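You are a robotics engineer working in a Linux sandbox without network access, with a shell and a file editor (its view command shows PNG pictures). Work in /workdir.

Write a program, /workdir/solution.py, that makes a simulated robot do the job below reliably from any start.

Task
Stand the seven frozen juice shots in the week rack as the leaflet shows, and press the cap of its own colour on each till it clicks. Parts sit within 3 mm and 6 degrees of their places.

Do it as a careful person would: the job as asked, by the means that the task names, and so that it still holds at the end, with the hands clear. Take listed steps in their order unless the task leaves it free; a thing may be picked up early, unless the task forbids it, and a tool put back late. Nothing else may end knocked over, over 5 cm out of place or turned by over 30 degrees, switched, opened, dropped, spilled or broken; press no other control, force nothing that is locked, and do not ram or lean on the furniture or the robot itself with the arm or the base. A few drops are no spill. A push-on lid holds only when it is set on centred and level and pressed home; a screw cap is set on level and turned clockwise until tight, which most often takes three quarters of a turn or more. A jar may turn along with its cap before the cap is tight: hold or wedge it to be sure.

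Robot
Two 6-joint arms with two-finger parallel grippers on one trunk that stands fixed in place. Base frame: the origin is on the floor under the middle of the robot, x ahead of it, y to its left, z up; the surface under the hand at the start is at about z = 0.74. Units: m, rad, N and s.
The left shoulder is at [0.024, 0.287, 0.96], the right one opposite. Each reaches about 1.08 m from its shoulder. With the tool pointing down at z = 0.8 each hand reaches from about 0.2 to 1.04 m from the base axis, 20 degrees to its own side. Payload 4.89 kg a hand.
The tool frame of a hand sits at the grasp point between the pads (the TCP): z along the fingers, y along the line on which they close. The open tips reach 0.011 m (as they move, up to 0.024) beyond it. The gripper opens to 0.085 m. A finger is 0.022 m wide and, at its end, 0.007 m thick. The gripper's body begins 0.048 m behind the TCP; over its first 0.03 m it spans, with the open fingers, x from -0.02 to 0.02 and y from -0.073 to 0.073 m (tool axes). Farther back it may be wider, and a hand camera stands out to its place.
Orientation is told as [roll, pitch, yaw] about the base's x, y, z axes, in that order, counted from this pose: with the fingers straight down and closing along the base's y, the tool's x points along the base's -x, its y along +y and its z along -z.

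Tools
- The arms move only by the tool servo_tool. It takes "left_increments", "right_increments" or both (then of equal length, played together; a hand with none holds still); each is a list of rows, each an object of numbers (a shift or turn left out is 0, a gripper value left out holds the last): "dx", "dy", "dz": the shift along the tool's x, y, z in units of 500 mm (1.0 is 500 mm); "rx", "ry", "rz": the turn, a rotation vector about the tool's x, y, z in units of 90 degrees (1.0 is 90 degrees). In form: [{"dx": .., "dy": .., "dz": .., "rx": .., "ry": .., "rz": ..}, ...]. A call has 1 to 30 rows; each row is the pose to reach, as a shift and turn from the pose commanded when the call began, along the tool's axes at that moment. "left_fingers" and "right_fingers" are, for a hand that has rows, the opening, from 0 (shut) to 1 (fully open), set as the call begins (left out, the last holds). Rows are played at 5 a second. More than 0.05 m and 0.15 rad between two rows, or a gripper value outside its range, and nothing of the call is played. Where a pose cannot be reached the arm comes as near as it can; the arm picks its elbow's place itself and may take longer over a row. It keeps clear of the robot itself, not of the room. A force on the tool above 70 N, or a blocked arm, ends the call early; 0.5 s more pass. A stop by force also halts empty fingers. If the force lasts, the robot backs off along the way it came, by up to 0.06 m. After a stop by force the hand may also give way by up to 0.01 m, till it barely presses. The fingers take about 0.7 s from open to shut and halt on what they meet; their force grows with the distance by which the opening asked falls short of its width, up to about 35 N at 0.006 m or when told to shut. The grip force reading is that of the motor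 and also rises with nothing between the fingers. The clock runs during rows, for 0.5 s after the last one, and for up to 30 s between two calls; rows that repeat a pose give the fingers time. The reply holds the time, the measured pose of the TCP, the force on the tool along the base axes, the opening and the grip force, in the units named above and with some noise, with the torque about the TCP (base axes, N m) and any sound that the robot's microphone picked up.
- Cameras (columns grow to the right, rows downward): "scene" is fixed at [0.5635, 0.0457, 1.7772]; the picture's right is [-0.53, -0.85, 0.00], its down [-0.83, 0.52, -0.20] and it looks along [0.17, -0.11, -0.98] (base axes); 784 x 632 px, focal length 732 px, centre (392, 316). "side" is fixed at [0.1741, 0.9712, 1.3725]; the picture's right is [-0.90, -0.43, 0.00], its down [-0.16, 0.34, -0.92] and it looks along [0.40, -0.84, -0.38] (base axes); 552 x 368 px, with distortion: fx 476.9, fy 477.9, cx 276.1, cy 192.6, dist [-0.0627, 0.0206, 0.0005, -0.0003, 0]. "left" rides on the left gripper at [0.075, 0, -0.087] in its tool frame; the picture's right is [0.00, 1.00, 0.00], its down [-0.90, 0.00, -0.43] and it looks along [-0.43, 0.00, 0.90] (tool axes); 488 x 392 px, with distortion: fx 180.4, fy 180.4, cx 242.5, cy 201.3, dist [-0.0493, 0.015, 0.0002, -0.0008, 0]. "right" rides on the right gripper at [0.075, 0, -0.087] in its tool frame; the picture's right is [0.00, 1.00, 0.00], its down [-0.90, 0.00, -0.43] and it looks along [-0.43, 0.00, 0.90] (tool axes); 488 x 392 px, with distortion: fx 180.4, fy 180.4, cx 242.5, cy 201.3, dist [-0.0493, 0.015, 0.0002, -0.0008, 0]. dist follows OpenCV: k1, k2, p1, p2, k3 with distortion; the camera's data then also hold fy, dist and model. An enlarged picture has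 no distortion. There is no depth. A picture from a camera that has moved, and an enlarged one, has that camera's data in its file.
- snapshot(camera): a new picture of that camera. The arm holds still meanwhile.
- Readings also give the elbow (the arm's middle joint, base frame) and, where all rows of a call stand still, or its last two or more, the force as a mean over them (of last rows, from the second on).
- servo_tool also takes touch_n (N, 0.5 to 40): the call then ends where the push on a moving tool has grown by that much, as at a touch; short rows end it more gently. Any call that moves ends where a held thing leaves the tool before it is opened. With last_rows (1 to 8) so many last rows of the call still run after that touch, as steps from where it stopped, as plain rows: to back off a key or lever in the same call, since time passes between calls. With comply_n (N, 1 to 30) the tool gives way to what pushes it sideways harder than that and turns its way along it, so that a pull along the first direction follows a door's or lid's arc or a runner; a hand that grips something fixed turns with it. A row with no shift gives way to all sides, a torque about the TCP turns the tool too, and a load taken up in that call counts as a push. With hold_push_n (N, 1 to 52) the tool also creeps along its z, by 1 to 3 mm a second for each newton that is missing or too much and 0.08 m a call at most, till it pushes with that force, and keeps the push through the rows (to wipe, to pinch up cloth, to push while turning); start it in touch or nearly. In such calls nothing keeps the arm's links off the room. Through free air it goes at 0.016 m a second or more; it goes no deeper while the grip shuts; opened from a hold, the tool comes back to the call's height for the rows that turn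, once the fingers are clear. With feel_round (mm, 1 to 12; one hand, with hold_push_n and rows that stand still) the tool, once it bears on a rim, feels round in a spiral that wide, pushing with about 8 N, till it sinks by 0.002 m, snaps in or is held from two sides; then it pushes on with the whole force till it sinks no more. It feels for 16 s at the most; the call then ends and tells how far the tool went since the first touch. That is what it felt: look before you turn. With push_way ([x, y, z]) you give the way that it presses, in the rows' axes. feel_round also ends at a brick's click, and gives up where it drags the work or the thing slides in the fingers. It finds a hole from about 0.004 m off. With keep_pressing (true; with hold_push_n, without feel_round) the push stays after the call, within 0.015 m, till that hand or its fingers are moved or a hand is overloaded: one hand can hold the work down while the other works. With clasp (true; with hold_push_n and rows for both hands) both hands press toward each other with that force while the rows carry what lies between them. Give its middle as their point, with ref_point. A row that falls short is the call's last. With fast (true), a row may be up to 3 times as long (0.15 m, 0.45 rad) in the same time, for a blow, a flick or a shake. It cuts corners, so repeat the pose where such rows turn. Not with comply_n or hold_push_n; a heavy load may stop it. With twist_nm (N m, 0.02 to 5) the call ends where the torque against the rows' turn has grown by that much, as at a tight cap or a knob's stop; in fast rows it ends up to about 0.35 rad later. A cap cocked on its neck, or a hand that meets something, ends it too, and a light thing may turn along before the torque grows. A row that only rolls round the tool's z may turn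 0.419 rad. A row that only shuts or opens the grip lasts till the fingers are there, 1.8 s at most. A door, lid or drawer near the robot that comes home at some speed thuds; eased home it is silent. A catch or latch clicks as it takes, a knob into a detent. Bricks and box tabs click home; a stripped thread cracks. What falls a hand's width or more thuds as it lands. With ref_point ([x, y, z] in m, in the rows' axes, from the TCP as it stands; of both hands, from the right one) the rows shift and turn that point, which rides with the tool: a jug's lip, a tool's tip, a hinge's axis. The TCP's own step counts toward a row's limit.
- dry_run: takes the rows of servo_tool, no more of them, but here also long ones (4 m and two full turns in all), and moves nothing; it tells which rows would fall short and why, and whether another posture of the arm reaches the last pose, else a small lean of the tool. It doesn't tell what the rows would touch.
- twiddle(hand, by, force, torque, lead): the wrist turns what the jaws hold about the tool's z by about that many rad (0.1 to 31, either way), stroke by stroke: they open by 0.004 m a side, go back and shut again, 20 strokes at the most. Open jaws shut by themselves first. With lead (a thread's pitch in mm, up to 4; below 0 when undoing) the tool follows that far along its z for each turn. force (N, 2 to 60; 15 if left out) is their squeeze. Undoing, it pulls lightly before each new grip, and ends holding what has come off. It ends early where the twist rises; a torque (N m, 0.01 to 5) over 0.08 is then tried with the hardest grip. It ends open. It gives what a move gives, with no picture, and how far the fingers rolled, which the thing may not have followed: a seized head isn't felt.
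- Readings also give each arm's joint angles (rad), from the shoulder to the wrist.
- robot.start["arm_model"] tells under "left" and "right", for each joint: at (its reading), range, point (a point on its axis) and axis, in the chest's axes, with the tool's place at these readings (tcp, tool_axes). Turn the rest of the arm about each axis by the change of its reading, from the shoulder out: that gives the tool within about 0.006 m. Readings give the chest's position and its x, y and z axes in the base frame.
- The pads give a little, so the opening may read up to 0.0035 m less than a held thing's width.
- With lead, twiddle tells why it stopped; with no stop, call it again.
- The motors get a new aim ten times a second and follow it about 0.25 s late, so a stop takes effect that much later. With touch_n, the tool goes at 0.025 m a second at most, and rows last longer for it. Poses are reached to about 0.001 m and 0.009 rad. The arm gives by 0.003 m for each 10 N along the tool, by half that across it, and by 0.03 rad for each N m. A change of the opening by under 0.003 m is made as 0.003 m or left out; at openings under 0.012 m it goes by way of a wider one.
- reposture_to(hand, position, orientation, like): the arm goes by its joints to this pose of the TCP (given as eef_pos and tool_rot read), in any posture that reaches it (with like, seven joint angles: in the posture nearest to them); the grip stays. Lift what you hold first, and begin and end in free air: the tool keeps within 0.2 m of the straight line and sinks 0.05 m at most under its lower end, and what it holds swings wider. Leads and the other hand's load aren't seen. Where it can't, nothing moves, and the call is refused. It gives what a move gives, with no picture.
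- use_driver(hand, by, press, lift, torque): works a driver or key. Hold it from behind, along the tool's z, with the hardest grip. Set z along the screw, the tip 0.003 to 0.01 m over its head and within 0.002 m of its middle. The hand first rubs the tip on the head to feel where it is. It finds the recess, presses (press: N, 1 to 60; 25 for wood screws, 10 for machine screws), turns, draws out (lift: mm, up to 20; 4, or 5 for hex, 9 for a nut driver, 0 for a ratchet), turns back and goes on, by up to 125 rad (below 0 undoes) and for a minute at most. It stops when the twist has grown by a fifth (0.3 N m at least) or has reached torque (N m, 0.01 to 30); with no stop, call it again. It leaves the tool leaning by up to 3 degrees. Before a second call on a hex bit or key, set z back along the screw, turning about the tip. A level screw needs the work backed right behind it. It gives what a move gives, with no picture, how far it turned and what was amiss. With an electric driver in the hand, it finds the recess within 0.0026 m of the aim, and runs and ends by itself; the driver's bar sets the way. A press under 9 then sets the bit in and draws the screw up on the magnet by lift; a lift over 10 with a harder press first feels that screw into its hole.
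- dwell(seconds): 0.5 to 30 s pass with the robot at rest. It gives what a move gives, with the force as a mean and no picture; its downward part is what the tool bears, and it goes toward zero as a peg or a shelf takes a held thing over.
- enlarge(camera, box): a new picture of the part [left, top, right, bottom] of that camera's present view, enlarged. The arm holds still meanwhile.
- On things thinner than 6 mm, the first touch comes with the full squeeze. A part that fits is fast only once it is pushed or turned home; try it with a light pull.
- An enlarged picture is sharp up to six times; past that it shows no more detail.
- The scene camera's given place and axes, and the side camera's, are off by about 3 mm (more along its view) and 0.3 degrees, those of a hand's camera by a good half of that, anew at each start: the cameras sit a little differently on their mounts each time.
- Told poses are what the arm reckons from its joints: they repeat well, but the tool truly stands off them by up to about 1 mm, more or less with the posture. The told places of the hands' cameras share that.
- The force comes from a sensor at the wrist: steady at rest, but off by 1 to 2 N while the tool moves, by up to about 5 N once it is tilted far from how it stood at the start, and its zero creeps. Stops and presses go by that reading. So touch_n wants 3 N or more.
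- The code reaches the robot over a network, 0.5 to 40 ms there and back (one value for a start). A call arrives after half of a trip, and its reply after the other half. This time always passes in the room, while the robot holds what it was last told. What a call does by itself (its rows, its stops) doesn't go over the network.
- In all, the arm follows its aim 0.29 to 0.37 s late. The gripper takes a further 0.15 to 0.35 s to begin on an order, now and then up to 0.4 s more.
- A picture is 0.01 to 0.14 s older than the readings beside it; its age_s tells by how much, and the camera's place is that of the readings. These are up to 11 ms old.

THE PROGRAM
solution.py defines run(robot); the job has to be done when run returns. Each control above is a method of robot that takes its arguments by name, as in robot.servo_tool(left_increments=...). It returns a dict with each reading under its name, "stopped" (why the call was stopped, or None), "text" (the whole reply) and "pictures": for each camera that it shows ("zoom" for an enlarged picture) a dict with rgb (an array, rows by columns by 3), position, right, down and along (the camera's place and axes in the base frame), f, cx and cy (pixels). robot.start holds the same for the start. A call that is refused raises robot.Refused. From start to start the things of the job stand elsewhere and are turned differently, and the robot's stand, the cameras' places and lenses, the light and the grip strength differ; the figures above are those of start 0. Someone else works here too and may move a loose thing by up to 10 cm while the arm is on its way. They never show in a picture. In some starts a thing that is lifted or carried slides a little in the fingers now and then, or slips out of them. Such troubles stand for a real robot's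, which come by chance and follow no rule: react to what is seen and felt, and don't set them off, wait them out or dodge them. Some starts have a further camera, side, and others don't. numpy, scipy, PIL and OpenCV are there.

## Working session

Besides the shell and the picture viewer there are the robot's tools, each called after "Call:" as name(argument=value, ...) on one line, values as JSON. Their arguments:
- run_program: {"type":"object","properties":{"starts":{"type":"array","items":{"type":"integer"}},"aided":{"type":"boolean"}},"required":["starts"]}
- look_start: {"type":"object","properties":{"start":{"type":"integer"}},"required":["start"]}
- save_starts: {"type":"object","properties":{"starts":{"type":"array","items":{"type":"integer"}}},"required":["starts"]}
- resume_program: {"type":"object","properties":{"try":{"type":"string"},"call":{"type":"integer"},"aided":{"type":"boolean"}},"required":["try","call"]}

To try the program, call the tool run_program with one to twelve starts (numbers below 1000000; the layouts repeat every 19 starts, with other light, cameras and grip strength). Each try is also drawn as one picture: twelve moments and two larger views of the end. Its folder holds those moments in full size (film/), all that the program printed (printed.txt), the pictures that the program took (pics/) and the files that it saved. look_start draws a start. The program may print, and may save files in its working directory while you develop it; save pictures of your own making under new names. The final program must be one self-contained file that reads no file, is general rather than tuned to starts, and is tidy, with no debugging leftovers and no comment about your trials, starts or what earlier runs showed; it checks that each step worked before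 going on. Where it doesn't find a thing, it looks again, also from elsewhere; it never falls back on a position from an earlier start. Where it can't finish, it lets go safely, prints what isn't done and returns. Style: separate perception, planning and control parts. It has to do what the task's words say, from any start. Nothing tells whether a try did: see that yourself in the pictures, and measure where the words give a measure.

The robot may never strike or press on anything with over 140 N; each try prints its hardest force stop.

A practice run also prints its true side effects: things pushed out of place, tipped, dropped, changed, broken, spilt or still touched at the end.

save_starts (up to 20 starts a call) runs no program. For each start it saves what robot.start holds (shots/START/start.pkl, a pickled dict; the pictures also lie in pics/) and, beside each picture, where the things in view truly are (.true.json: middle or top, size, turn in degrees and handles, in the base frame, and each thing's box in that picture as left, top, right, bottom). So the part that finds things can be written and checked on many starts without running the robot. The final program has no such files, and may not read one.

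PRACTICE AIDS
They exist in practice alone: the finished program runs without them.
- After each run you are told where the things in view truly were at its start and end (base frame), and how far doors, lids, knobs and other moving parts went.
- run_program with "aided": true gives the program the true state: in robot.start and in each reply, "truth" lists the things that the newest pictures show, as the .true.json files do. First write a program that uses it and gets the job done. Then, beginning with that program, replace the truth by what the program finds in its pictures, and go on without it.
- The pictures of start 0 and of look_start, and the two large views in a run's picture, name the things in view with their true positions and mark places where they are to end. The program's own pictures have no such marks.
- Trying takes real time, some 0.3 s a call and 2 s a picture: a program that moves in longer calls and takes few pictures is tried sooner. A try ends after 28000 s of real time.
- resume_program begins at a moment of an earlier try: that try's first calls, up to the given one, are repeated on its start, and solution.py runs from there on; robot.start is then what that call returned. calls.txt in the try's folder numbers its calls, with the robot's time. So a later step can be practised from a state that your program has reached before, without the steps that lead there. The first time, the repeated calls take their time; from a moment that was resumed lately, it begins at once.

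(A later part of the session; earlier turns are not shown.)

View /workdir/v/a.png

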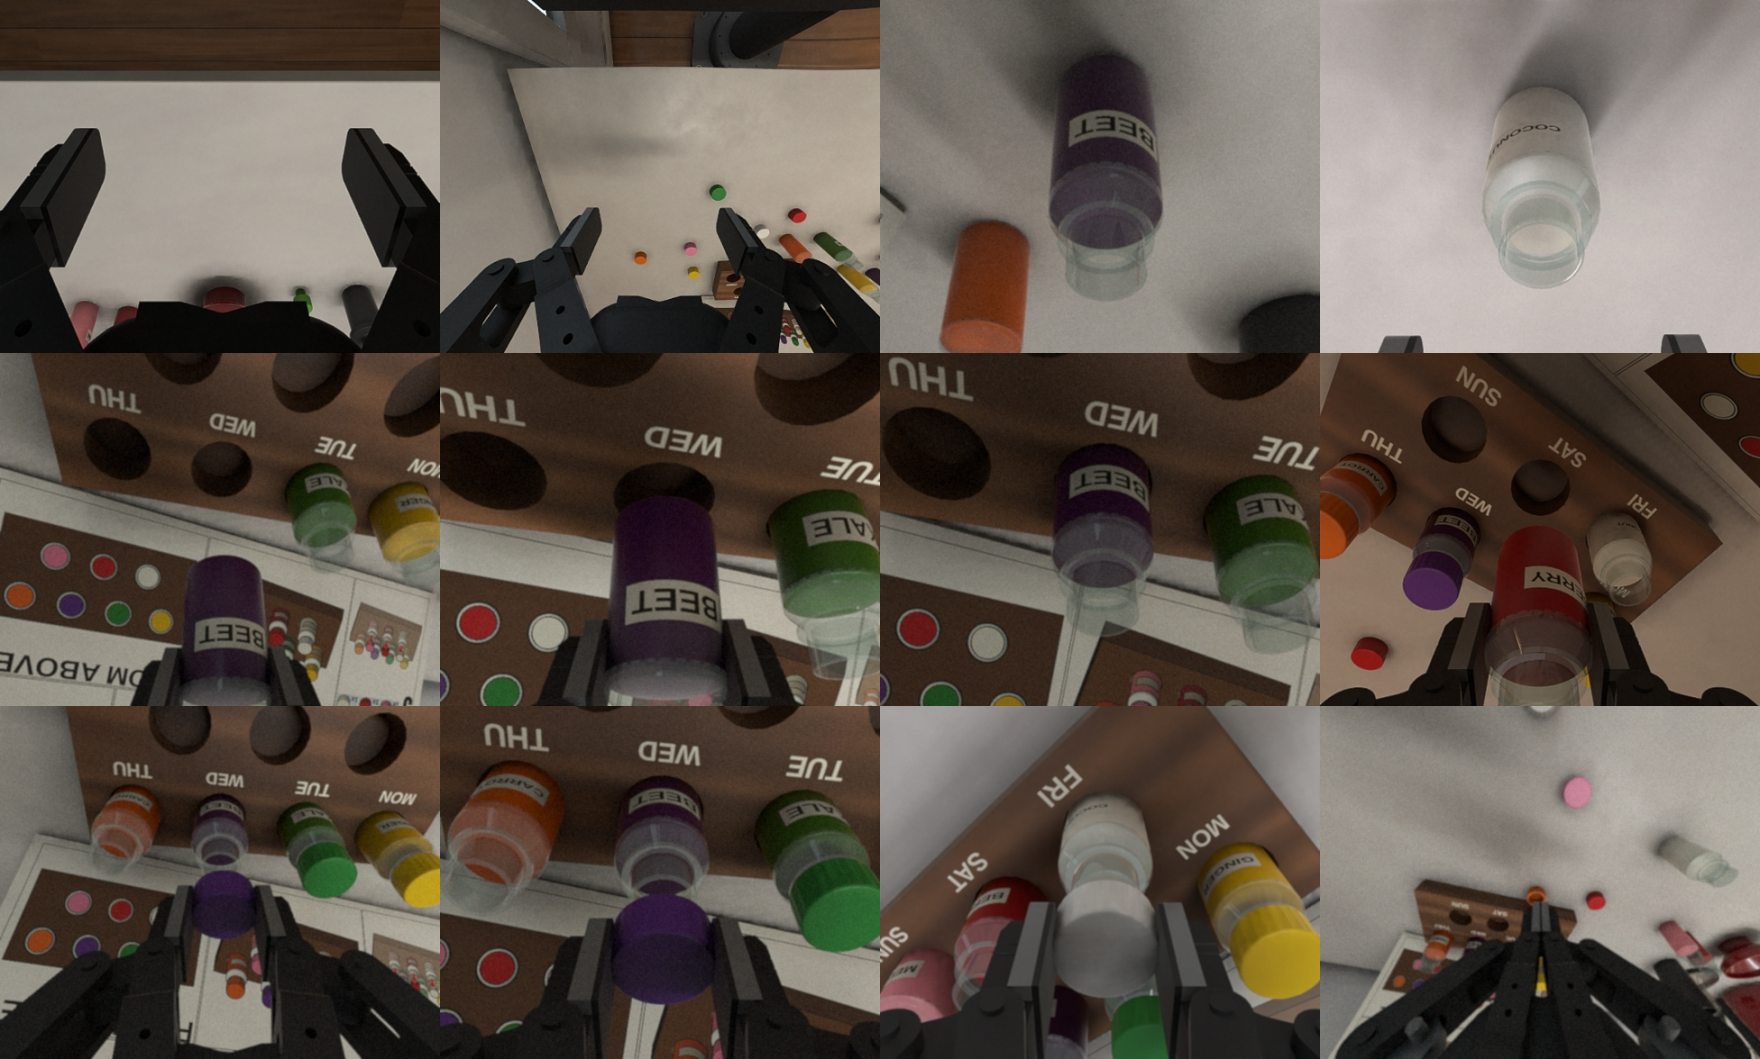

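```bash
cd /workdir; ls; ls dev; cat dev/p1_const.py
```

```text
dev
pics
runs
shots
solution.py
start0
v
aided_job.py
base0.py
fit_holes.py
logs.py
meas.py
mont.py
p1_const.py
p3_plan.py
p4_ctrl.py
plan_test.py
"""Stand seven juice shots in the week rack as the leaflet shows and press their caps on.

The program has four parts: perception (pictures to places), planning (places to hand
poses), control (hand poses to robot calls) and the job, which ties them together.
Lengths are in metres, angles in radians and places in the robot's base frame.
"""
import itertools
import math
from dataclasses import dataclass, field, replace

import cv2
import numpy as np
from scipy import ndimage, optimize
from scipy.spatial.transform import Rotation

# ======================================================================================
# The things of the job
# ======================================================================================

TABLE = 0.74
UP = np.array([0.0, 0.0, 1.0])

BOTTLE, CAP = "bottle", "cap"
RADIUS = {BOTTLE: 0.0175, CAP: 0.015}
HEIGHT = {BOTTLE: 0.082, CAP: 0.016}
BODY_TOP = 0.056            # where a bottle's shoulder begins
COLLAR_TOP, COLLAR_RADIUS = 0.069, 0.0145
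NECK_RADIUS = 0.0117
CAP_SEAT = 0.069            # a closed cap's rim above its bottle's base

RACK_HALF = np.array([0.125, 0.064])
RACK_TOP = TABLE + 0.030
HOLE_FLOOR = TABLE + 0.008
HOLE_RADIUS = 0.0185
DAYS = ("MON", "TUE", "WED", "THU", "FRI", "SAT", "SUN")
HOLES = np.array([(-0.09, 0.035), (-0.03, 0.035), (0.03, 0.035), (0.09, 0.035),
                  (-0.06, -0.024), (0.0, -0.024), (0.06, -0.024)])
ROWS = ((0, 1, 2, 3), (4, 5, 6))    # the leaflet's order: a row's bottles, then its caps

LEAFLET_WIDTH, LEAFLET_LENGTH, LEAFLET_SLOPE = 0.418, 0.322, math.radians(66.5)
LEAFLET_DEPTH = 0.20        # with the stand behind it
CLUTTER_TOP = TABLE + 0.11


def wrap(angle):
    return (angle + np.pi) % (2 * np.pi) - np.pi


def heading(angle):
    """Level unit vector(s) at that angle from the base's x."""
    angle = np.asarray(angle, float)
    return np.stack([np.cos(angle), np.sin(angle), np.zeros_like(angle)], -1)


def unit(v):
    return v / np.maximum(np.linalg.norm(v, axis=-1, keepdims=True), 1e-12)


@dataclass
class Frame:
    """A place and turn on the table: the rack's middle or the leaflet's lower edge."""
    x: float
    y: float
    yaw: float

    def to_base(self, local, z):
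        local = np.asarray(local, float)
        return (np.array([self.x, self.y, 0.0]) + local[..., :1] * heading(self.yaw)
                + local[..., 1:2] * heading(self.yaw + np.pi / 2) + np.multiply.outer(z, UP))

    def to_local(self, points):
        d = np.asarray(points)[..., :2] - (self.x, self.y)
        c, s = math.cos(self.yaw), math.sin(self.yaw)
        return np.stack([c * d[..., 0] + s * d[..., 1], c * d[..., 1] - s * d[..., 0]], -1)


@dataclass
class Part:
    """A bottle or cap: the middle of its underside, and the way from there to its top."""
    kind: str
    colour: str
    base: np.ndarray
    axis: np.ndarray = field(default_factory=UP.copy)
    label: float = None     # the way that a bottle's label faces, once it is known

    @property
    def name(self):
        return f"{self.colour} {self.kind}"

    @property
    def middle(self):
        return self.base + self.axis * HEIGHT[self.kind] / 2
```

```bash
cd /workdir; cat dev/p3_plan.py
```

```text
# ======================================================================================
# Planning
# ======================================================================================

HAND_DOWN = np.diag([-1.0, 1.0, -1.0])
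FULL_OPENING = 0.085
TRAVEL_TIPS = CLUTTER_TOP + 0.012   # empty fingers travel this high
MIN_GAP, GOOD_GAP = 0.002, 0.02     # clearance that is needed, and that is liked
PICK_OPENING = {BOTTLE: 0.049, CAP: 0.046}
RELEASE_OPENING = {BOTTLE: 0.043, CAP: 0.038}
YAW_STEP = math.radians(5)
YAWS = np.arange(-36, 36) * YAW_STEP
TILTS = np.radians([0, 10, 18, 26, 34])
PARK = np.array([0.36, 0.39, 0.95])  # a resting left hand; the right one rests opposite
PARKED_RADIUS = 0.09


def tool_axes(yaw, tilt):
    """Axes of a hand that closes level, its fingers leaning by tilt toward heading yaw."""
    yaw, tilt = np.broadcast_arrays(yaw, tilt)
    ahead, left = heading(yaw), heading(yaw + np.pi / 2)
    along = np.sin(tilt)[..., None] * ahead - np.cos(tilt)[..., None] * UP
    return np.stack([np.cross(left, along), left, along], -1)


@dataclass
class Pose:
    """One hand pose, or many of them when the fields are arrays."""
    tcp: np.ndarray
    yaw: float
    tilt: float

    @property
    def axes(self):
        return tool_axes(self.yaw, self.tilt)

    def shifted(self, shift):
        return replace(self, tcp=self.tcp + shift)

    def at_height(self, z):
        return self.shifted(np.multiply.outer(z - self.tcp[..., 2], UP))

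    def to_base(self, points):
        return self.tcp[..., None, :] + np.einsum("...ij,nj->...ni", self.axes, points)


def finger_tip(opening):
    """How far the finger tips reach beyond the TCP: they move on an arc."""
    return math.sqrt(0.057 ** 2 - (opening / 2 - 0.005) ** 2) - 0.0325


def hand_balls(opening):
    """The hand as balls (x, y, z, radius) in its tool frame."""
    half, tip = opening / 2, finger_tip(opening)
    balls = [(0, 0, z, 0.041) for z in (-0.09, -0.13, -0.17, -0.21)]
    balls += [(0.081, 0, -0.111, 0.023), (0.05, 0, -0.13, 0.012), (-0.042, 0, -0.11, 0.026)]
    for side in (-1, 1):
        for x in (-0.0075, 0, 0.0075):
            balls.append((x, side * (half + 0.0035), tip - 0.0035, 0.0037))
        for x, back in itertools.product((-0.0045, 0.0045), (0.0125, 0.021, 0.030, 0.038)):
            balls.append((x, side * (half + 0.0072), tip - back, 0.0072))
        for x in (-0.007, 0.007):
            for share in np.linspace(0, 1, 5):
                y = half + 0.0265 + share * (0.046 + 0.45 * half - half - 0.0265)
                balls.append((x, side * y, tip - 0.049 - 0.042 * share, 0.008))
            balls.append((x, side * (half + 0.016), tip - 0.049, 0.008))
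            balls.append((1.5 * x, side * (half + 0.003), tip - 0.066, 0.010))
    return np.array(balls)


def part_balls(part):
    """A bottle or cap as balls in the base frame."""
    radius, height = RADIUS[part.kind], HEIGHT[part.kind]
    across = unit(np.cross(part.axis, (0.0, 1.0, 0.0) if abs(part.axis[1]) < 0.9 else UP))
    turn = np.arange(10)[:, None] * np.pi / 5
    ring = np.cos(turn) * across + np.sin(turn) * np.cross(part.axis, across)
    levels = np.linspace(0.005, height - 0.005, 5 if part.kind == BOTTLE else 1)
    points = np.vstack([part.base + z * part.axis + (radius - 0.004) * ring for z in levels])
    return np.column_stack([points, np.full(len(points), 0.005)])


class Reach:
    """What one arm can reach in the posture that it starts in, from the arm's model."""

    def __init__(self, model, chest):
        points, axes = np.array(model["point"]) + chest, np.array(model["axis"])
        tcp, across = np.array(model["tcp"]) + chest, axes[1]
        self.base = np.append(points[0, :2], points[1, 2])
        self.offset = (points[5] - self.base) @ across
        self.hand_length = abs((tcp - points[5]) @ axes[6])
        self.wrist_length = abs((tcp - points[5]) @ axes[5])
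        self.links = [np.linalg.norm(np.cross(points[j] - points[i], across))
                      for i, j in ((1, 3), (3, 4))]
        self.park = Pose(PARK * (1, np.sign(self.base[1]), 1), 0.0, 0.0)

    def bearing(self, point):
        d = point - self.base
        return np.arctan2(d[..., 1], d[..., 0])

    def unwound(self, pose):
        """The pose with its yaw counted so that the wrist stays within its stops."""
        bearing = self.bearing(pose.tcp)
        return replace(pose, yaw=bearing + wrap(pose.yaw - bearing))

    def solve(self, pose):
        """Whether the poses are reached, and the wrist and forearm there as balls."""
        axes = pose.axes
        wrist = pose.tcp - self.hand_length * axes[..., 2]
        distance = np.linalg.norm((wrist - self.base)[..., :2], axis=-1)
        swing = self.bearing(wrist) - np.arcsin(np.clip(self.offset / distance, -1, 1))
        ahead, across = heading(swing), heading(swing + np.pi / 2)
        link = unit(np.cross(axes[..., 2], across))
        knuckle = wrist - self.wrist_length * link
        forearm_end = knuckle - self.offset * across
        span = forearm_end - self.base
        stretch = np.linalg.norm(span, axis=-1)
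        roll = np.arccos(np.clip(-(axes[..., 0] * link).sum(-1), -1, 1))
        reached = ((stretch < sum(self.links) - 0.012) & ((span * ahead).sum(-1) > 0.1)
                   & (stretch > 0.2) & (roll < math.radians(163))
                   & (np.abs(pose.yaw - swing) < math.radians(170)))
        upper, lower = self.links
        cosine = (upper ** 2 + stretch ** 2 - lower ** 2) / (2 * upper * stretch)
        rise = np.arctan2(span[..., 2], (span * ahead).sum(-1)) + np.arccos(np.clip(cosine, -1, 1))
        elbow = self.base + upper * (np.cos(rise)[..., None] * ahead + np.sin(rise)[..., None] * UP)
        points = np.stack([wrist, knuckle, forearm_end, (forearm_end + elbow) / 2, elbow], -2)
        return reached, points, np.array([0.062, 0.065, 0.06, 0.05, 0.075])


def prism_gap(outside, top, z):
    """Distance to an upright prism, given the level distance to its outline."""
    above = z - top
    return np.hypot(np.maximum(outside, 0), np.maximum(above, 0)) \
        + np.minimum(np.maximum(outside, above), 0)


def box_outside(local, half):
    over = np.abs(local) - half
    return np.linalg.norm(np.maximum(over, 0), axis=-1) + np.minimum(over.max(-1), 0)


class Room:
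    """Everything that the robot has to stay clear of."""

    def __init__(self, rack, leaflet, clutter, parts, side_limits):
        self.rack, self.leaflet, self.clutter = rack, leaflet, clutter
        self.parts, self.side_limits = parts, side_limits

    def without(self, *parts):
        others = [p for p in self.parts if all(p is not q for q in parts)]
        return Room(self.rack, self.leaflet, self.clutter, others, self.side_limits)

    def gap(self, points):
        """Distance from each point to the nearest obstacle other than the table top."""
        y, z = points[..., 1], points[..., 2]
        gap = np.minimum(y - self.side_limits[0], self.side_limits[1] - y)
        gap = np.minimum(gap, self._leaflet_gap(points))
        low = z < CLUTTER_TOP + 0.09
        gap[low] = np.minimum(gap[low], self._table_things_gap(points[low]))
        return gap

    def _leaflet_gap(self, points):
        local, z = self.leaflet.to_local(points), points[..., 2] - TABLE
        sine, cosine = math.sin(LEAFLET_SLOPE), math.cos(LEAFLET_SLOPE)
        front = np.maximum(z * cosine - local[..., 1] * sine, z - LEAFLET_LENGTH * sine)
        board = prism_gap(np.abs(local[..., 0]) - LEAFLET_WIDTH / 2, 0.0, front)
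        return np.minimum(board - 0.005, LEAFLET_DEPTH - local[..., 1])

    def _table_things_gap(self, points):
        z = points[:, 2]
        gap = prism_gap(box_outside(self.rack.to_local(points), RACK_HALF), RACK_TOP, z)
        gap = np.minimum(gap, prism_gap(self.clutter.distance(points), CLUTTER_TOP, z))
        for part in self.parts:
            d = points - part.base
            along = d @ part.axis
            out = np.sqrt(np.maximum((d * d).sum(-1) - along ** 2, 0))
            pieces = ((RADIUS[CAP], HEIGHT[CAP]),) if part.kind == CAP else (
                (RADIUS[BOTTLE], COLLAR_TOP - 0.004), (NECK_RADIUS + 0.001, HEIGHT[BOTTLE]))
            for radius, top in pieces:
                gap = np.minimum(gap, prism_gap(out - radius, top / 2, np.abs(along - top / 2)))
        return gap

    def clearance(self, reach, pose, balls):
        """Clearance of hand and arm at the poses; minus infinity where they are not reached."""
        reached, arm, arm_radii = reach.solve(pose)
        points = np.concatenate([pose.to_base(balls[:, :3]), arm], -2)
        radii = np.concatenate([balls[:, 3], arm_radii])
        reached = reached & ((points[..., 2] - radii).min(-1) > TABLE + 0.001)
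        clearance = np.full(np.shape(reached), -np.inf)
        points = points[reached]
        other_hand = np.linalg.norm(points[..., :2] - reach.park.tcp[:2] * (1, -1), axis=-1)
        gap = np.minimum(self.gap(points), other_hand - PARKED_RADIUS)
        clearance[reached] = (gap - radii).min(-1)
        return clearance


@dataclass
class Grip:
    """How the pads hold an upright part: the hand's tilt, and how high they take it."""
    kind: str
    tilt: float
    height: float

    def pose(self, base, yaw):
        reach = finger_tip(2 * RADIUS[self.kind]) - (0.009 if self.kind == BOTTLE else 0.006)
        tcp = base + self.height * UP - reach * tool_axes(yaw, self.tilt)[..., 2]
        return Pose(tcp, yaw, self.tilt)


def grips(kind):
    """The grips for a kind of part, each with a cost: upright and deep ones are best."""
    for tilt in TILTS:
        if kind == CAP:
            yield Grip(kind, tilt, 0.0092 + 0.006 * math.sin(tilt)), 2.0 * tilt
        else:
            for height, cost in ((0.049, 0.0), (0.054, 0.15), (0.058, 0.5)):
                yield Grip(kind, tilt, height), 1.0 * tilt + cost


def hover(pose, opening):
    """The pose raised till the finger tips are at travelling height."""
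    tips = finger_tip(opening) * np.cos(pose.tilt) + 0.011 * np.abs(np.sin(pose.tilt))
    return pose.at_height(np.maximum(pose.tcp[..., 2], TRAVEL_TIPS + tips))


def station_cost(room, reach, pose, opening, lift):
    """Cost of working at each pose and rising from it; infinite where that cannot be done."""
    pose = reach.unwound(pose)
    balls = hand_balls(opening)
    gap = room.clearance(reach, pose, balls)
    top = pose.at_height(np.maximum(hover(pose, opening).tcp[..., 2], pose.tcp[..., 2] + lift))
    gap = np.minimum(gap, room.clearance(reach, top, balls))
    tight = np.clip(1 - gap / GOOD_GAP, 0, 1)
    cost = 1.5 * tight ** 2 + 0.1 * (pose.yaw - reach.bearing(pose.tcp)) ** 2
    return np.where(gap >= MIN_GAP, cost, np.inf)


@dataclass
class Hop:
    """One pick and place: which hand, how it grips, and its yaw at both ends."""
    side: str
    grip: Grip
    pick_yaw: float
    place_yaw: float
    cost: float


def plan_hop(room, reaches, part, goal, turn=None, slack=0.0):
    """The best way to bring an upright part's base to goal, or None.

    turn is the angle by which the part has to turn on the way (None: any will do).
    With slack, a hop may miss that angle, at a cost of slack for each radian.
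    """
    best = None
    place_yaws = YAWS + (turn or 0.0)
    miss = np.abs(wrap(YAWS[None, :] - YAWS[:, None]))
    if turn is None:
        pairing = 0.05 * miss
    else:
        pairing = slack * miss if slack else np.where(miss < 1e-6, 0.0, np.inf)
    for (side, reach), (grip, cost) in itertools.product(reaches.items(), grips(part.kind)):
        if best and cost >= best.cost:
            continue
        pick = station_cost(room, reach, grip.pose(part.base, YAWS),
                            PICK_OPENING[part.kind], CLUTTER_TOP - part.base[2])
        if np.isinf(pick).all():
            continue
        place = station_cost(room, reach, grip.pose(goal, place_yaws),
                             RELEASE_OPENING[part.kind], CLUTTER_TOP - goal[2])
        total = cost + pick[:, None] + place[None, :] + pairing
        i, j = np.unravel_index(np.argmin(total), total.shape)
        if total[i, j] < (best.cost if best else np.inf):
            best = Hop(side, grip, YAWS[i], place_yaws[j], total[i, j])
    return best


def free_spots(room, near):
    """Free places on the table that both hands reach, the roomiest and nearest first."""
    x, y = np.meshgrid(np.arange(0.46, 0.74, 0.02), np.arange(-0.2, 0.21, 0.02))
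    spots = np.column_stack([x.ravel(), y.ravel(), np.full(x.size, TABLE)])
    gap = room.gap(spots + 0.01 * UP)
    merit = np.minimum(gap, 0.085) - 0.1 * np.linalg.norm(spots - near, axis=1)
    return [spots[i] for i in np.argsort(-merit) if gap[i] > 0.045]


def blend(start, end, share):
    """Poses on the straight way from start to end."""
    share = np.asarray(share, float)
    return Pose(start.tcp + share[..., None] * (end.tcp - start.tcp),
                start.yaw + share * (end.yaw - start.yaw),
                start.tilt + share * (end.tilt - start.tilt))


def plan_route(room, reach, start, end, balls, margin=0.008):
    """Way points from start to end that keep clear of the room, or None."""
    def gap(pose):
        return room.clearance(reach, blend(pose, pose, [0.0]), balls)[0]

    def is_clear(a, b):
        steps = max(np.linalg.norm(b.tcp - a.tcp) / 0.015, abs(b.yaw - a.yaw) / 0.1, 2)
        between = blend(a, b, np.linspace(0, 1, int(steps) + 2)[1:-1])
        return room.clearance(reach, between, balls).min() >= margin

    margin = min(margin, max(gap(start), 0.0) - 0.001, gap(end) - 0.001)
    if is_clear(start, end):
        return [end]

    def drawn_in(pose, by):
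        return pose.shifted(-by * heading(reach.bearing(pose.tcp)))

    for out, back in sorted(itertools.product((0.0, 0.06, 0.12, 0.2, 0.3), repeat=2), key=sum):
        first, second = drawn_in(start, out), drawn_in(end, back)
        for middle in ([], [replace(first, yaw=end.yaw, tilt=end.tilt)],
                       [replace(second, yaw=start.yaw, tilt=start.tilt)]):
            route = [start, first, *middle, second, end]
            if all(is_clear(a, b) for a, b in zip(route, route[1:])):
                return route[1:]
    return None
```

```bash
cd /workdir; cat dev/p4_ctrl.py; cat dev/aided_job.py; cat dev/logs.py dev/mont.py dev/plan_test.py
```

```text
# ======================================================================================
# Control
# ======================================================================================

ROW_SHIFT, ROW_TURN, MAX_ROWS = 0.045, 0.135, 30


class Hand:
    """One arm with its gripper: moves it through poses and keeps its last readings."""

    def __init__(self, robot, side):
        self.robot, self.side = robot, side
        self.reach = Reach(robot.start["arm_model"][side], np.array(robot.start["chest position"]))
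        self._read(robot.start)
        self._trust_readings()

    def _read(self, reply):
        side = self.side
        self.tcp = np.array(reply[f"{side}_eef_pos"])
        self.axes = Rotation.from_euler("xyz", reply[f"{side}_tool_rot"]).as_matrix() @ HAND_DOWN
        self.opening = reply[f"{side}_grip_width"]
        self.force = np.array(reply[f"{side}_wrist_force"])
        self.stopped = reply["stopped"]
        self.sounds = " ".join(line for line in reply["text"].splitlines() if "heard" in line)

    def _trust_readings(self):
        """Take the measured pose as the commanded one."""
        left, along = self.axes[:, 1], self.axes[:, 2]
        yaw = math.atan2(-left[0], left[1])
        tilt = math.atan2(along @ heading(yaw), -along[2])
        self.pose = self.reach.unwound(Pose(self.tcp.copy(), yaw, tilt))
        self._aim_axes = self.axes.copy()

    def _play(self, poses, opening=None, **options):
        """One servo call through the poses. Tells whether it ran to its end."""
        rows = []
        for pose in poses:
            shift = self._aim_axes.T @ (pose.tcp - self.pose.tcp) / 0.5
            turn = Rotation.from_matrix(self._aim_axes.T @ pose.axes).as_rotvec() / (np.pi / 2)
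            rows.append(dict(zip(("dx", "dy", "dz", "rx", "ry", "rz"),
                                 map(float, (*shift, *turn)))))
        options[f"{self.side}_increments"] = rows
        if opening is not None:
            options[f"{self.side}_fingers"] = float(opening / FULL_OPENING)
        self._read(self.robot.servo_tool(**options))
        self.pose, self._aim_axes = poses[-1], poses[-1].axes
        if self.stopped or "hold_push_n" in options:
            self._trust_readings()
        return not self.stopped

    def move(self, route, opening=None, pace=1.0, **options):
        """Go through the way points, starting and stopping softly."""
        poses, start = [], self.pose
        for end in route:
            turn = abs(end.yaw - start.yaw) + abs(end.tilt - start.tilt)
            length = max(np.linalg.norm(end.tcp - start.tcp) / ROW_SHIFT, turn / ROW_TURN) / pace
            if length > 1e-3:
                steps = np.ones(math.ceil(length) + (length > 1))
                steps[[0, -1]] = 0.5
                poses += [blend(start, end, share) for share in np.cumsum(steps) / steps.sum()]
            start = end
        poses = poses or [start]
        calls = math.ceil(len(poses) / MAX_ROWS)
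        size = math.ceil(len(poses) / calls)
        return all(self._play(poses[i:i + size], opening, **options)
                   for i in range(0, len(poses), size))

    def shift(self, by, **options):
        return self.move([self.pose.shifted(by)], **options)

    def lower_to(self, z, touch=4.0):
        """Go straight down gently. Tells whether it got there without touching anything."""
        rows = max(1, math.ceil((self.pose.tcp[2] - z) / 0.004))
        end = self.pose.at_height(z)
        shares = np.linspace(0, 1, min(rows, MAX_ROWS) + 1)[1:]
        return self._play([blend(self.pose, end, share) for share in shares], touch_n=touch)

    def set_fingers(self, opening):
        self._play([self.pose] * 4, opening)

    def feel_for_hole(self, push):
        """Press down and circle on a rim till the held part sinks in."""
        way = (self._aim_axes.T @ -UP).tolist()
        self._play([self.pose] * 3, hold_push_n=push, feel_round=4, push_way=way)

import pickle, time
NAMES={'yellow':'ginger','green':'kale','purple':'beet','orange':'carrot','white':'coconut','red':'berry','pink':'melon'}
ORDER=list(NAMES)
def tname(kind,c): return f'{NAMES[c]} shot bottle' if kind==BOTTLE else f'{c} bottle cap'
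class Clutter:
    def __init__(s,circles): s.c=circles
    def distance(s,p):
        d=np.full(len(p),1.0)
        for x,y,r in s.c: d=np.minimum(d,np.hypot(p[:,0]-x,p[:,1]-y)-r)
        return d
class Job:
    def __init__(s,robot):
        s.robot=robot;s.hands={k:Hand(robot,k) for k in ('left','right')};s.reaches={k:h.reach for k,h in s.hands.items()}
        s.T={t['name']:t for t in robot.start['truth']};s.log=[];s.limits=None;s.t0=time.time()
        s.mount={}
        for k,h in s.hands.items():
            p=robot.start['pictures'][k]
            s.mount[k]=(h.axes.T@(p['position']-h.tcp),h.axes.T@np.array([p['right'],p['down'],p['along']]).T,p)
    def rec(s,tag,r,hand=None,**kw):
        new={t['name']:t for t in r['truth']}
        for n,t in new.items():
            if n in s.T and np.linalg.norm(np.subtract(t['centre'],s.T[n]['centre']))>0.004 and n!=getattr(s,'cur',None): print('   MOVED',n,s.T[n]['centre'],'->',t['centre'],t['tilt'],'at',tag)
        s.T.update(new)
        p=dict(list(r['pictures'].values())[0]);p['rgb']=cv2.imencode('.png',p['rgb'])[1]
        s.log.append(dict(tag=tag,pic=p,truth=dict(s.T),seen=list(new),hand=hand and dict(side=hand.side,tcp=hand.tcp.copy(),axes=hand.axes.copy(),opening=hand.opening),**kw))
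    def zoom(s,tag,hand,pt,rad,**kw):
        o,A,p=s.mount[hand.side];d=(hand.axes@A).T@(pt-hand.tcp-hand.axes@o)
        u=p['cx']+p['f']*d[0]/d[2];v=p['cy']+p['f']*d[1]/d[2];h=max(p['f']*rad/d[2],33)
        s.rec(tag,s.robot.enlarge(camera=hand.side,box=[int(max(0,u-1.245*h)),int(max(0,v-h)),int(min(488,u+1.245*h)),int(min(392,v+h))]),hand,**kw)
    def rack(s):
        t=s.T['week rack'];return Frame(t['centre'][0],t['centre'][1],math.radians(t['yaw']))
    def part(s,kind,c):
        t=s.T[tname(kind,c)]
        return Part(kind,c,np.array([*t['centre'][:2],t['foot_top_z'][0]]),label=math.radians(t['yaw']-90) if kind==BOTTLE else None)
    def build(s):
        s.parts={(k,c):s.part(k,c) for k in (BOTTLE,CAP) for c in ORDER if tname(k,c) in s.T}
        if 'hopper' in s.T:
            hx,hy=s.T['hopper']['centre'][:2]
        else:
            hx,hy=np.array(s.T['pulp cup']['centre'][:2])+(-0.075,0.072)
        lf=Frame(hx+0.254,hy-0.46,-np.pi/2)
        s.room=Room(s.rack(),lf,Clutter([(hx,hy,0.055),(hx+0.075,hy-0.072,0.037),(hx+0.12,hy+0.04,0.07)]),list(s.parts.values()),(hy-1.02,hy+0.22))
    def survey(s):
        s.rec('survey',s.robot.snapshot(camera='scene'));s.build()
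    def go(s,hand,end,opening=None,balls=None,pace=1.0,room=None):
        end=hand.reach.unwound(end)
        if balls is None: balls=hand_balls(opening or hand.opening)
        route=plan_route(room or s.room,hand.reach,hand.pose,end,balls)
        if route is None: print('   NO ROUTE');raise RuntimeError
        if len(route)>1: print('   detour',len(route))
        ok=hand.move(route,opening,pace)
        if not ok: print('   STOP',hand.stopped)
        return ok
    def park(s,hand):
        s.go(hand,hand.reach.park)
    def inhand(s,hand,part,tag):
        t=s.T[tname(part.kind,part.colour)]
        print('   ',tag,'in hand',np.round(1000*hand.axes.T@(np.array(t['centre'])-hand.tcp),1),'tilt',t['tilt'],'yaw',round(math.degrees(wrap(math.radians(t['yaw'])-hand.pose.yaw))),'w',hand.opening)
    def hop(s,part,hop,goal,hole):
        hand=s.hands[hop.side];op=PICK_OPENING[part.kind];s.cur=None
        print(f'  {part.name} {hop.side} tilt {math.degrees(hop.grip.tilt):.0f} h {hop.grip.height:.3f} yaw {math.degrees(hop.pick_yaw):.0f}->{math.degrees(wrap(hop.place_yaw)):.0f} cost {hop.cost:.2f} hole {hole} t={time.time()-s.t0:.0f}')
        pose=hand.reach.unwound(hop.grip.pose(part.base,hop.pick_yaw))
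        s.go(hand,hover(pose,op),op)
        s.zoom('pick',hand,part.middle,0.055,part=(part.kind,part.colour))
        now=s.part(part.kind,part.colour)
        if np.linalg.norm(now.base-part.base)>0.004 or tname(part.kind,part.colour) not in s.log[-1]['seen']: s.park(hand);return False
        s.cur=tname(part.kind,part.colour)
        if not hand.lower_to(pose.tcp[2]): print('   touch on the way down',hand.tcp,pose.tcp)
        hand.set_fingers(0.0)
        if abs(hand.opening-2*RADIUS[part.kind])>0.003:
            print('   MISSED',hand.opening);hand.set_fingers(op);hand.move([hover(pose,op)]);s.park(hand);return False
        carry=CLUTTER_TOP
        balls=hand_balls(hand.opening);pb=part_balls(part);pb[:,:3]=(pb[:,:3]-hand.tcp)@hand.axes;balls=np.vstack([balls,pb])
        room=s.room.without(part)
        ok=hand.shift((carry-part.base[2])*UP,pace=0.6)
        if not ok: print('   STOP lift',hand.stopped,hand.sounds,hand.tcp)
        end=hand.reach.unwound(hop.grip.pose(goal,hop.place_yaw))
        ok=ok and s.go(hand,end.shifted((carry-goal[2])*UP),balls=balls,pace=0.7,room=room)
        if not ok or hand.opening<0.02:
            print('   LOST',hand.tcp,hand.opening,hand.sounds);s.cur=None
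            s.rec('lost',s.robot.snapshot(camera=hand.side),hand);s.robot.dwell(seconds=2);s.rec('lost',s.robot.snapshot(camera=hand.side),hand)
            hand.set_fingers(op);hand.move([hover(hand.pose,op)]);s.park(hand);return False
        mid=hand.tcp-0.03*UP
        s.zoom('held',hand,(goal+0.02*UP+mid)/2,0.085,part=(part.kind,part.colour),hole=hole);s.inhand(hand,part,'over')
        t=s.T[s.cur];base=np.array(t['centre'])-HEIGHT[part.kind]/2*UP
        if hole is not None:
            new=s.rack().to_base(HOLES[hole],goal[2]) if part.kind==BOTTLE else s.part(BOTTLE,part.colour).base+CAP_SEAT*UP
            if np.linalg.norm(new-goal)>0.01: print('   GOAL MOVED',new-goal)
            goal=new
        d=goal-base
        z=hand.tcp[2]+d[2]
        clear={BOTTLE:0.022,CAP:0.013}[part.kind] if hole is not None else 0
        hand.shift(d*(1,1,0));hand.shift((d[2]+clear+0.012)*UP,pace=0.5)
        if hand.opening<0.02: print('   LOST late',hand.tcp)
        if hole is not None: s.zoom('near',hand,goal+(0.035 if part.kind==BOTTLE else 0.0)*UP,0.06,part=(part.kind,part.colour),hole=hole);s.inhand(hand,part,'near')
        hand.lower_to(z-0.005,5.0)
        if hand.tcp[2]>z+0.004:
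            print('   rim',round(hand.tcp[2]-z,4));hand.lower_to(z-0.005,8.0)
        if hand.tcp[2]>z+0.004:
            print('   rim2',round(hand.tcp[2]-z,4));hand.feel_for_hole(8)
        msg=f'   down {1000*(hand.tcp[2]-z):.1f}'
        if part.kind==CAP and hole is not None:
            p0=hand.tcp.copy()
            for depth in (0.011,0.004,0.004):
                hand.shift(-depth*UP,pace=0.06)
                msg+=f' | F {hand.force} d {np.round(1000*(hand.tcp-p0),1)} {hand.sounds}'
                if hand.sounds:break
            hand.move([hand.pose.at_height(hand.tcp[2])],pace=0.2)
        print(msg)
        hand.set_fingers(RELEASE_OPENING[part.kind])
        hand.move([hover(hand.pose,hand.opening)],pace=0.6)
        s.zoom('after',hand,goal+(0.045 if part.kind==BOTTLE else -0.01)*UP,0.06,part=(part.kind,part.colour),hole=hole)
        t=s.T[s.cur];print('    result',np.round(1000*(np.array(t['centre'])-HEIGHT[part.kind]/2*UP-goal),1),'tilt',t['tilt'],'yaw',t['yaw'],'rack',s.T['week rack']['centre'],s.T['week rack']['yaw'])
        s.park(hand)
        return True
    def bring(s,kind,hole):
        c=ORDER[hole]
        for attempt in range(4):
            s.cur=None;s.survey()
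            if (kind,c) not in s.parts: print('  not seen',kind,c);return False
            part=s.parts[kind,c];room=s.room.without(part)
            if s.T[tname(kind,c)]['tilt']>10: print('  FALLEN',s.T[tname(kind,c)]);return False
            goal=room.rack.to_base(HOLES[hole],HOLE_FLOOR+(CAP_SEAT if kind==CAP else 0))
            turn=wrap(room.rack.yaw-np.pi/2-part.label) if kind==BOTTLE else None
            hop=plan_hop(room,s.reaches,part,goal,turn)
            if hop and (hop.cost<2.5 or attempt):
                if s.hop(part,hop,goal,hole): return True
                continue
            print('  staging; direct cost',hop and hop.cost)
            spot=free_spots(room,(part.base+goal)/2)[0]
            hop=plan_hop(room,s.reaches,part,spot,turn,slack=0.5)
            if hop is None: print('  NO PLAN',part);return False
            s.hop(part,hop,spot,None)
        return False
    def do(s):
        for h in s.hands.values():
            h.move([h.reach.park.at_height(h.pose.tcp[2]),h.reach.park])
            s.zoom('fingers',h,h.tcp,0.055)
            s.rec('parkview',s.robot.snapshot(camera=h.side),h)
        for row in ROWS:
            done=[h for h in row if s.bring(BOTTLE,h)]
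            for h in done: s.bring(CAP,h)
        s.survey()
def run(robot):
    job=Job(robot)
    try: job.do()
    finally:
        pickle.dump(job.log,open('log.pkl','wb'))
        print('.'*1500)
import pickle,cv2,numpy as np
def load(run):
    L=pickle.load(open(f'/workdir/runs/{run}/log.pkl','rb'))
    for e in L: e['pic']['rgb']=cv2.imdecode(e['pic']['rgb'],1)
    return L
import sys,cv2,numpy as np
def mont(files,out,cols=3,w=488):
    ims=[cv2.imread(f) if isinstance(f,str) else f for f in files]
    h=int(w*392/488)
    ims=[cv2.resize(i,(w,h),interpolation=cv2.INTER_AREA) for i in ims]
    for f,i in zip(files,ims):
        if isinstance(f,str): cv2.putText(i,f.split('/')[-1][:-4],(3,14),0,0.45,(0,255,255),1)
    while len(ims)%cols: ims.append(ims[0]*0)
    cv2.imwrite(out,np.vstack([np.hstack(ims[i:i+cols]) for i in range(0,len(ims),cols)]))
if __name__=='__main__':
    mont(sys.argv[4:],sys.argv[1],int(sys.argv[2]),int(sys.argv[3]))
import sys,glob,json,pickle,time
exec(open('solution.py').read())
class Rb: pass
for i in range(19):
    rb=Rb();rb.start=pickle.load(open(f'shots/{i}/start.pkl','rb'))
    rb.start['truth']=[t for f in glob.glob(f'shots/{i}/pics/*.true.json') for t in json.load(open(f))['things']]
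    j=Job(rb);j.build();out=[];t0=time.time()
    for row in ROWS:
        for kind in (BOTTLE,CAP):
            for hole in row:
                part=j.parts[kind,ORDER[hole]];room=j.room.without(part)
                goal=room.rack.to_base(HOLES[hole],HOLE_FLOOR+(CAP_SEAT if kind==CAP else 0))
                turn=wrap(room.rack.yaw-np.pi/2-part.label) if kind==BOTTLE else None
                hop=plan_hop(room,j.reaches,part,goal,turn);o=''
                if not hop or hop.cost>2.5:
                    spot=free_spots(room,(part.base+goal)/2)[0]
                    h1=plan_hop(room,j.reaches,part,spot,turn,slack=0.5)
                    if not h1: out.append(f'NOPLAN({part.name})');part.base=goal;continue
                    part.base=spot
                    if turn is not None: turn=wrap(turn-(h1.place_yaw-h1.pick_yaw))
                    o=f'[{h1.side[0]}{math.degrees(h1.grip.tilt):.0f}:{h1.cost:.1f}]'
                    hop=plan_hop(room,j.reaches,part,goal,turn)
                out.append(o+(f'{hop.side[0]}{math.degrees(hop.grip.tilt):.0f}:{hop.cost:.1f}' if hop else 'NONE'));part.base=goal
    print(i,' '.join(out),f'{time.time()-t0:.0f}s')
```

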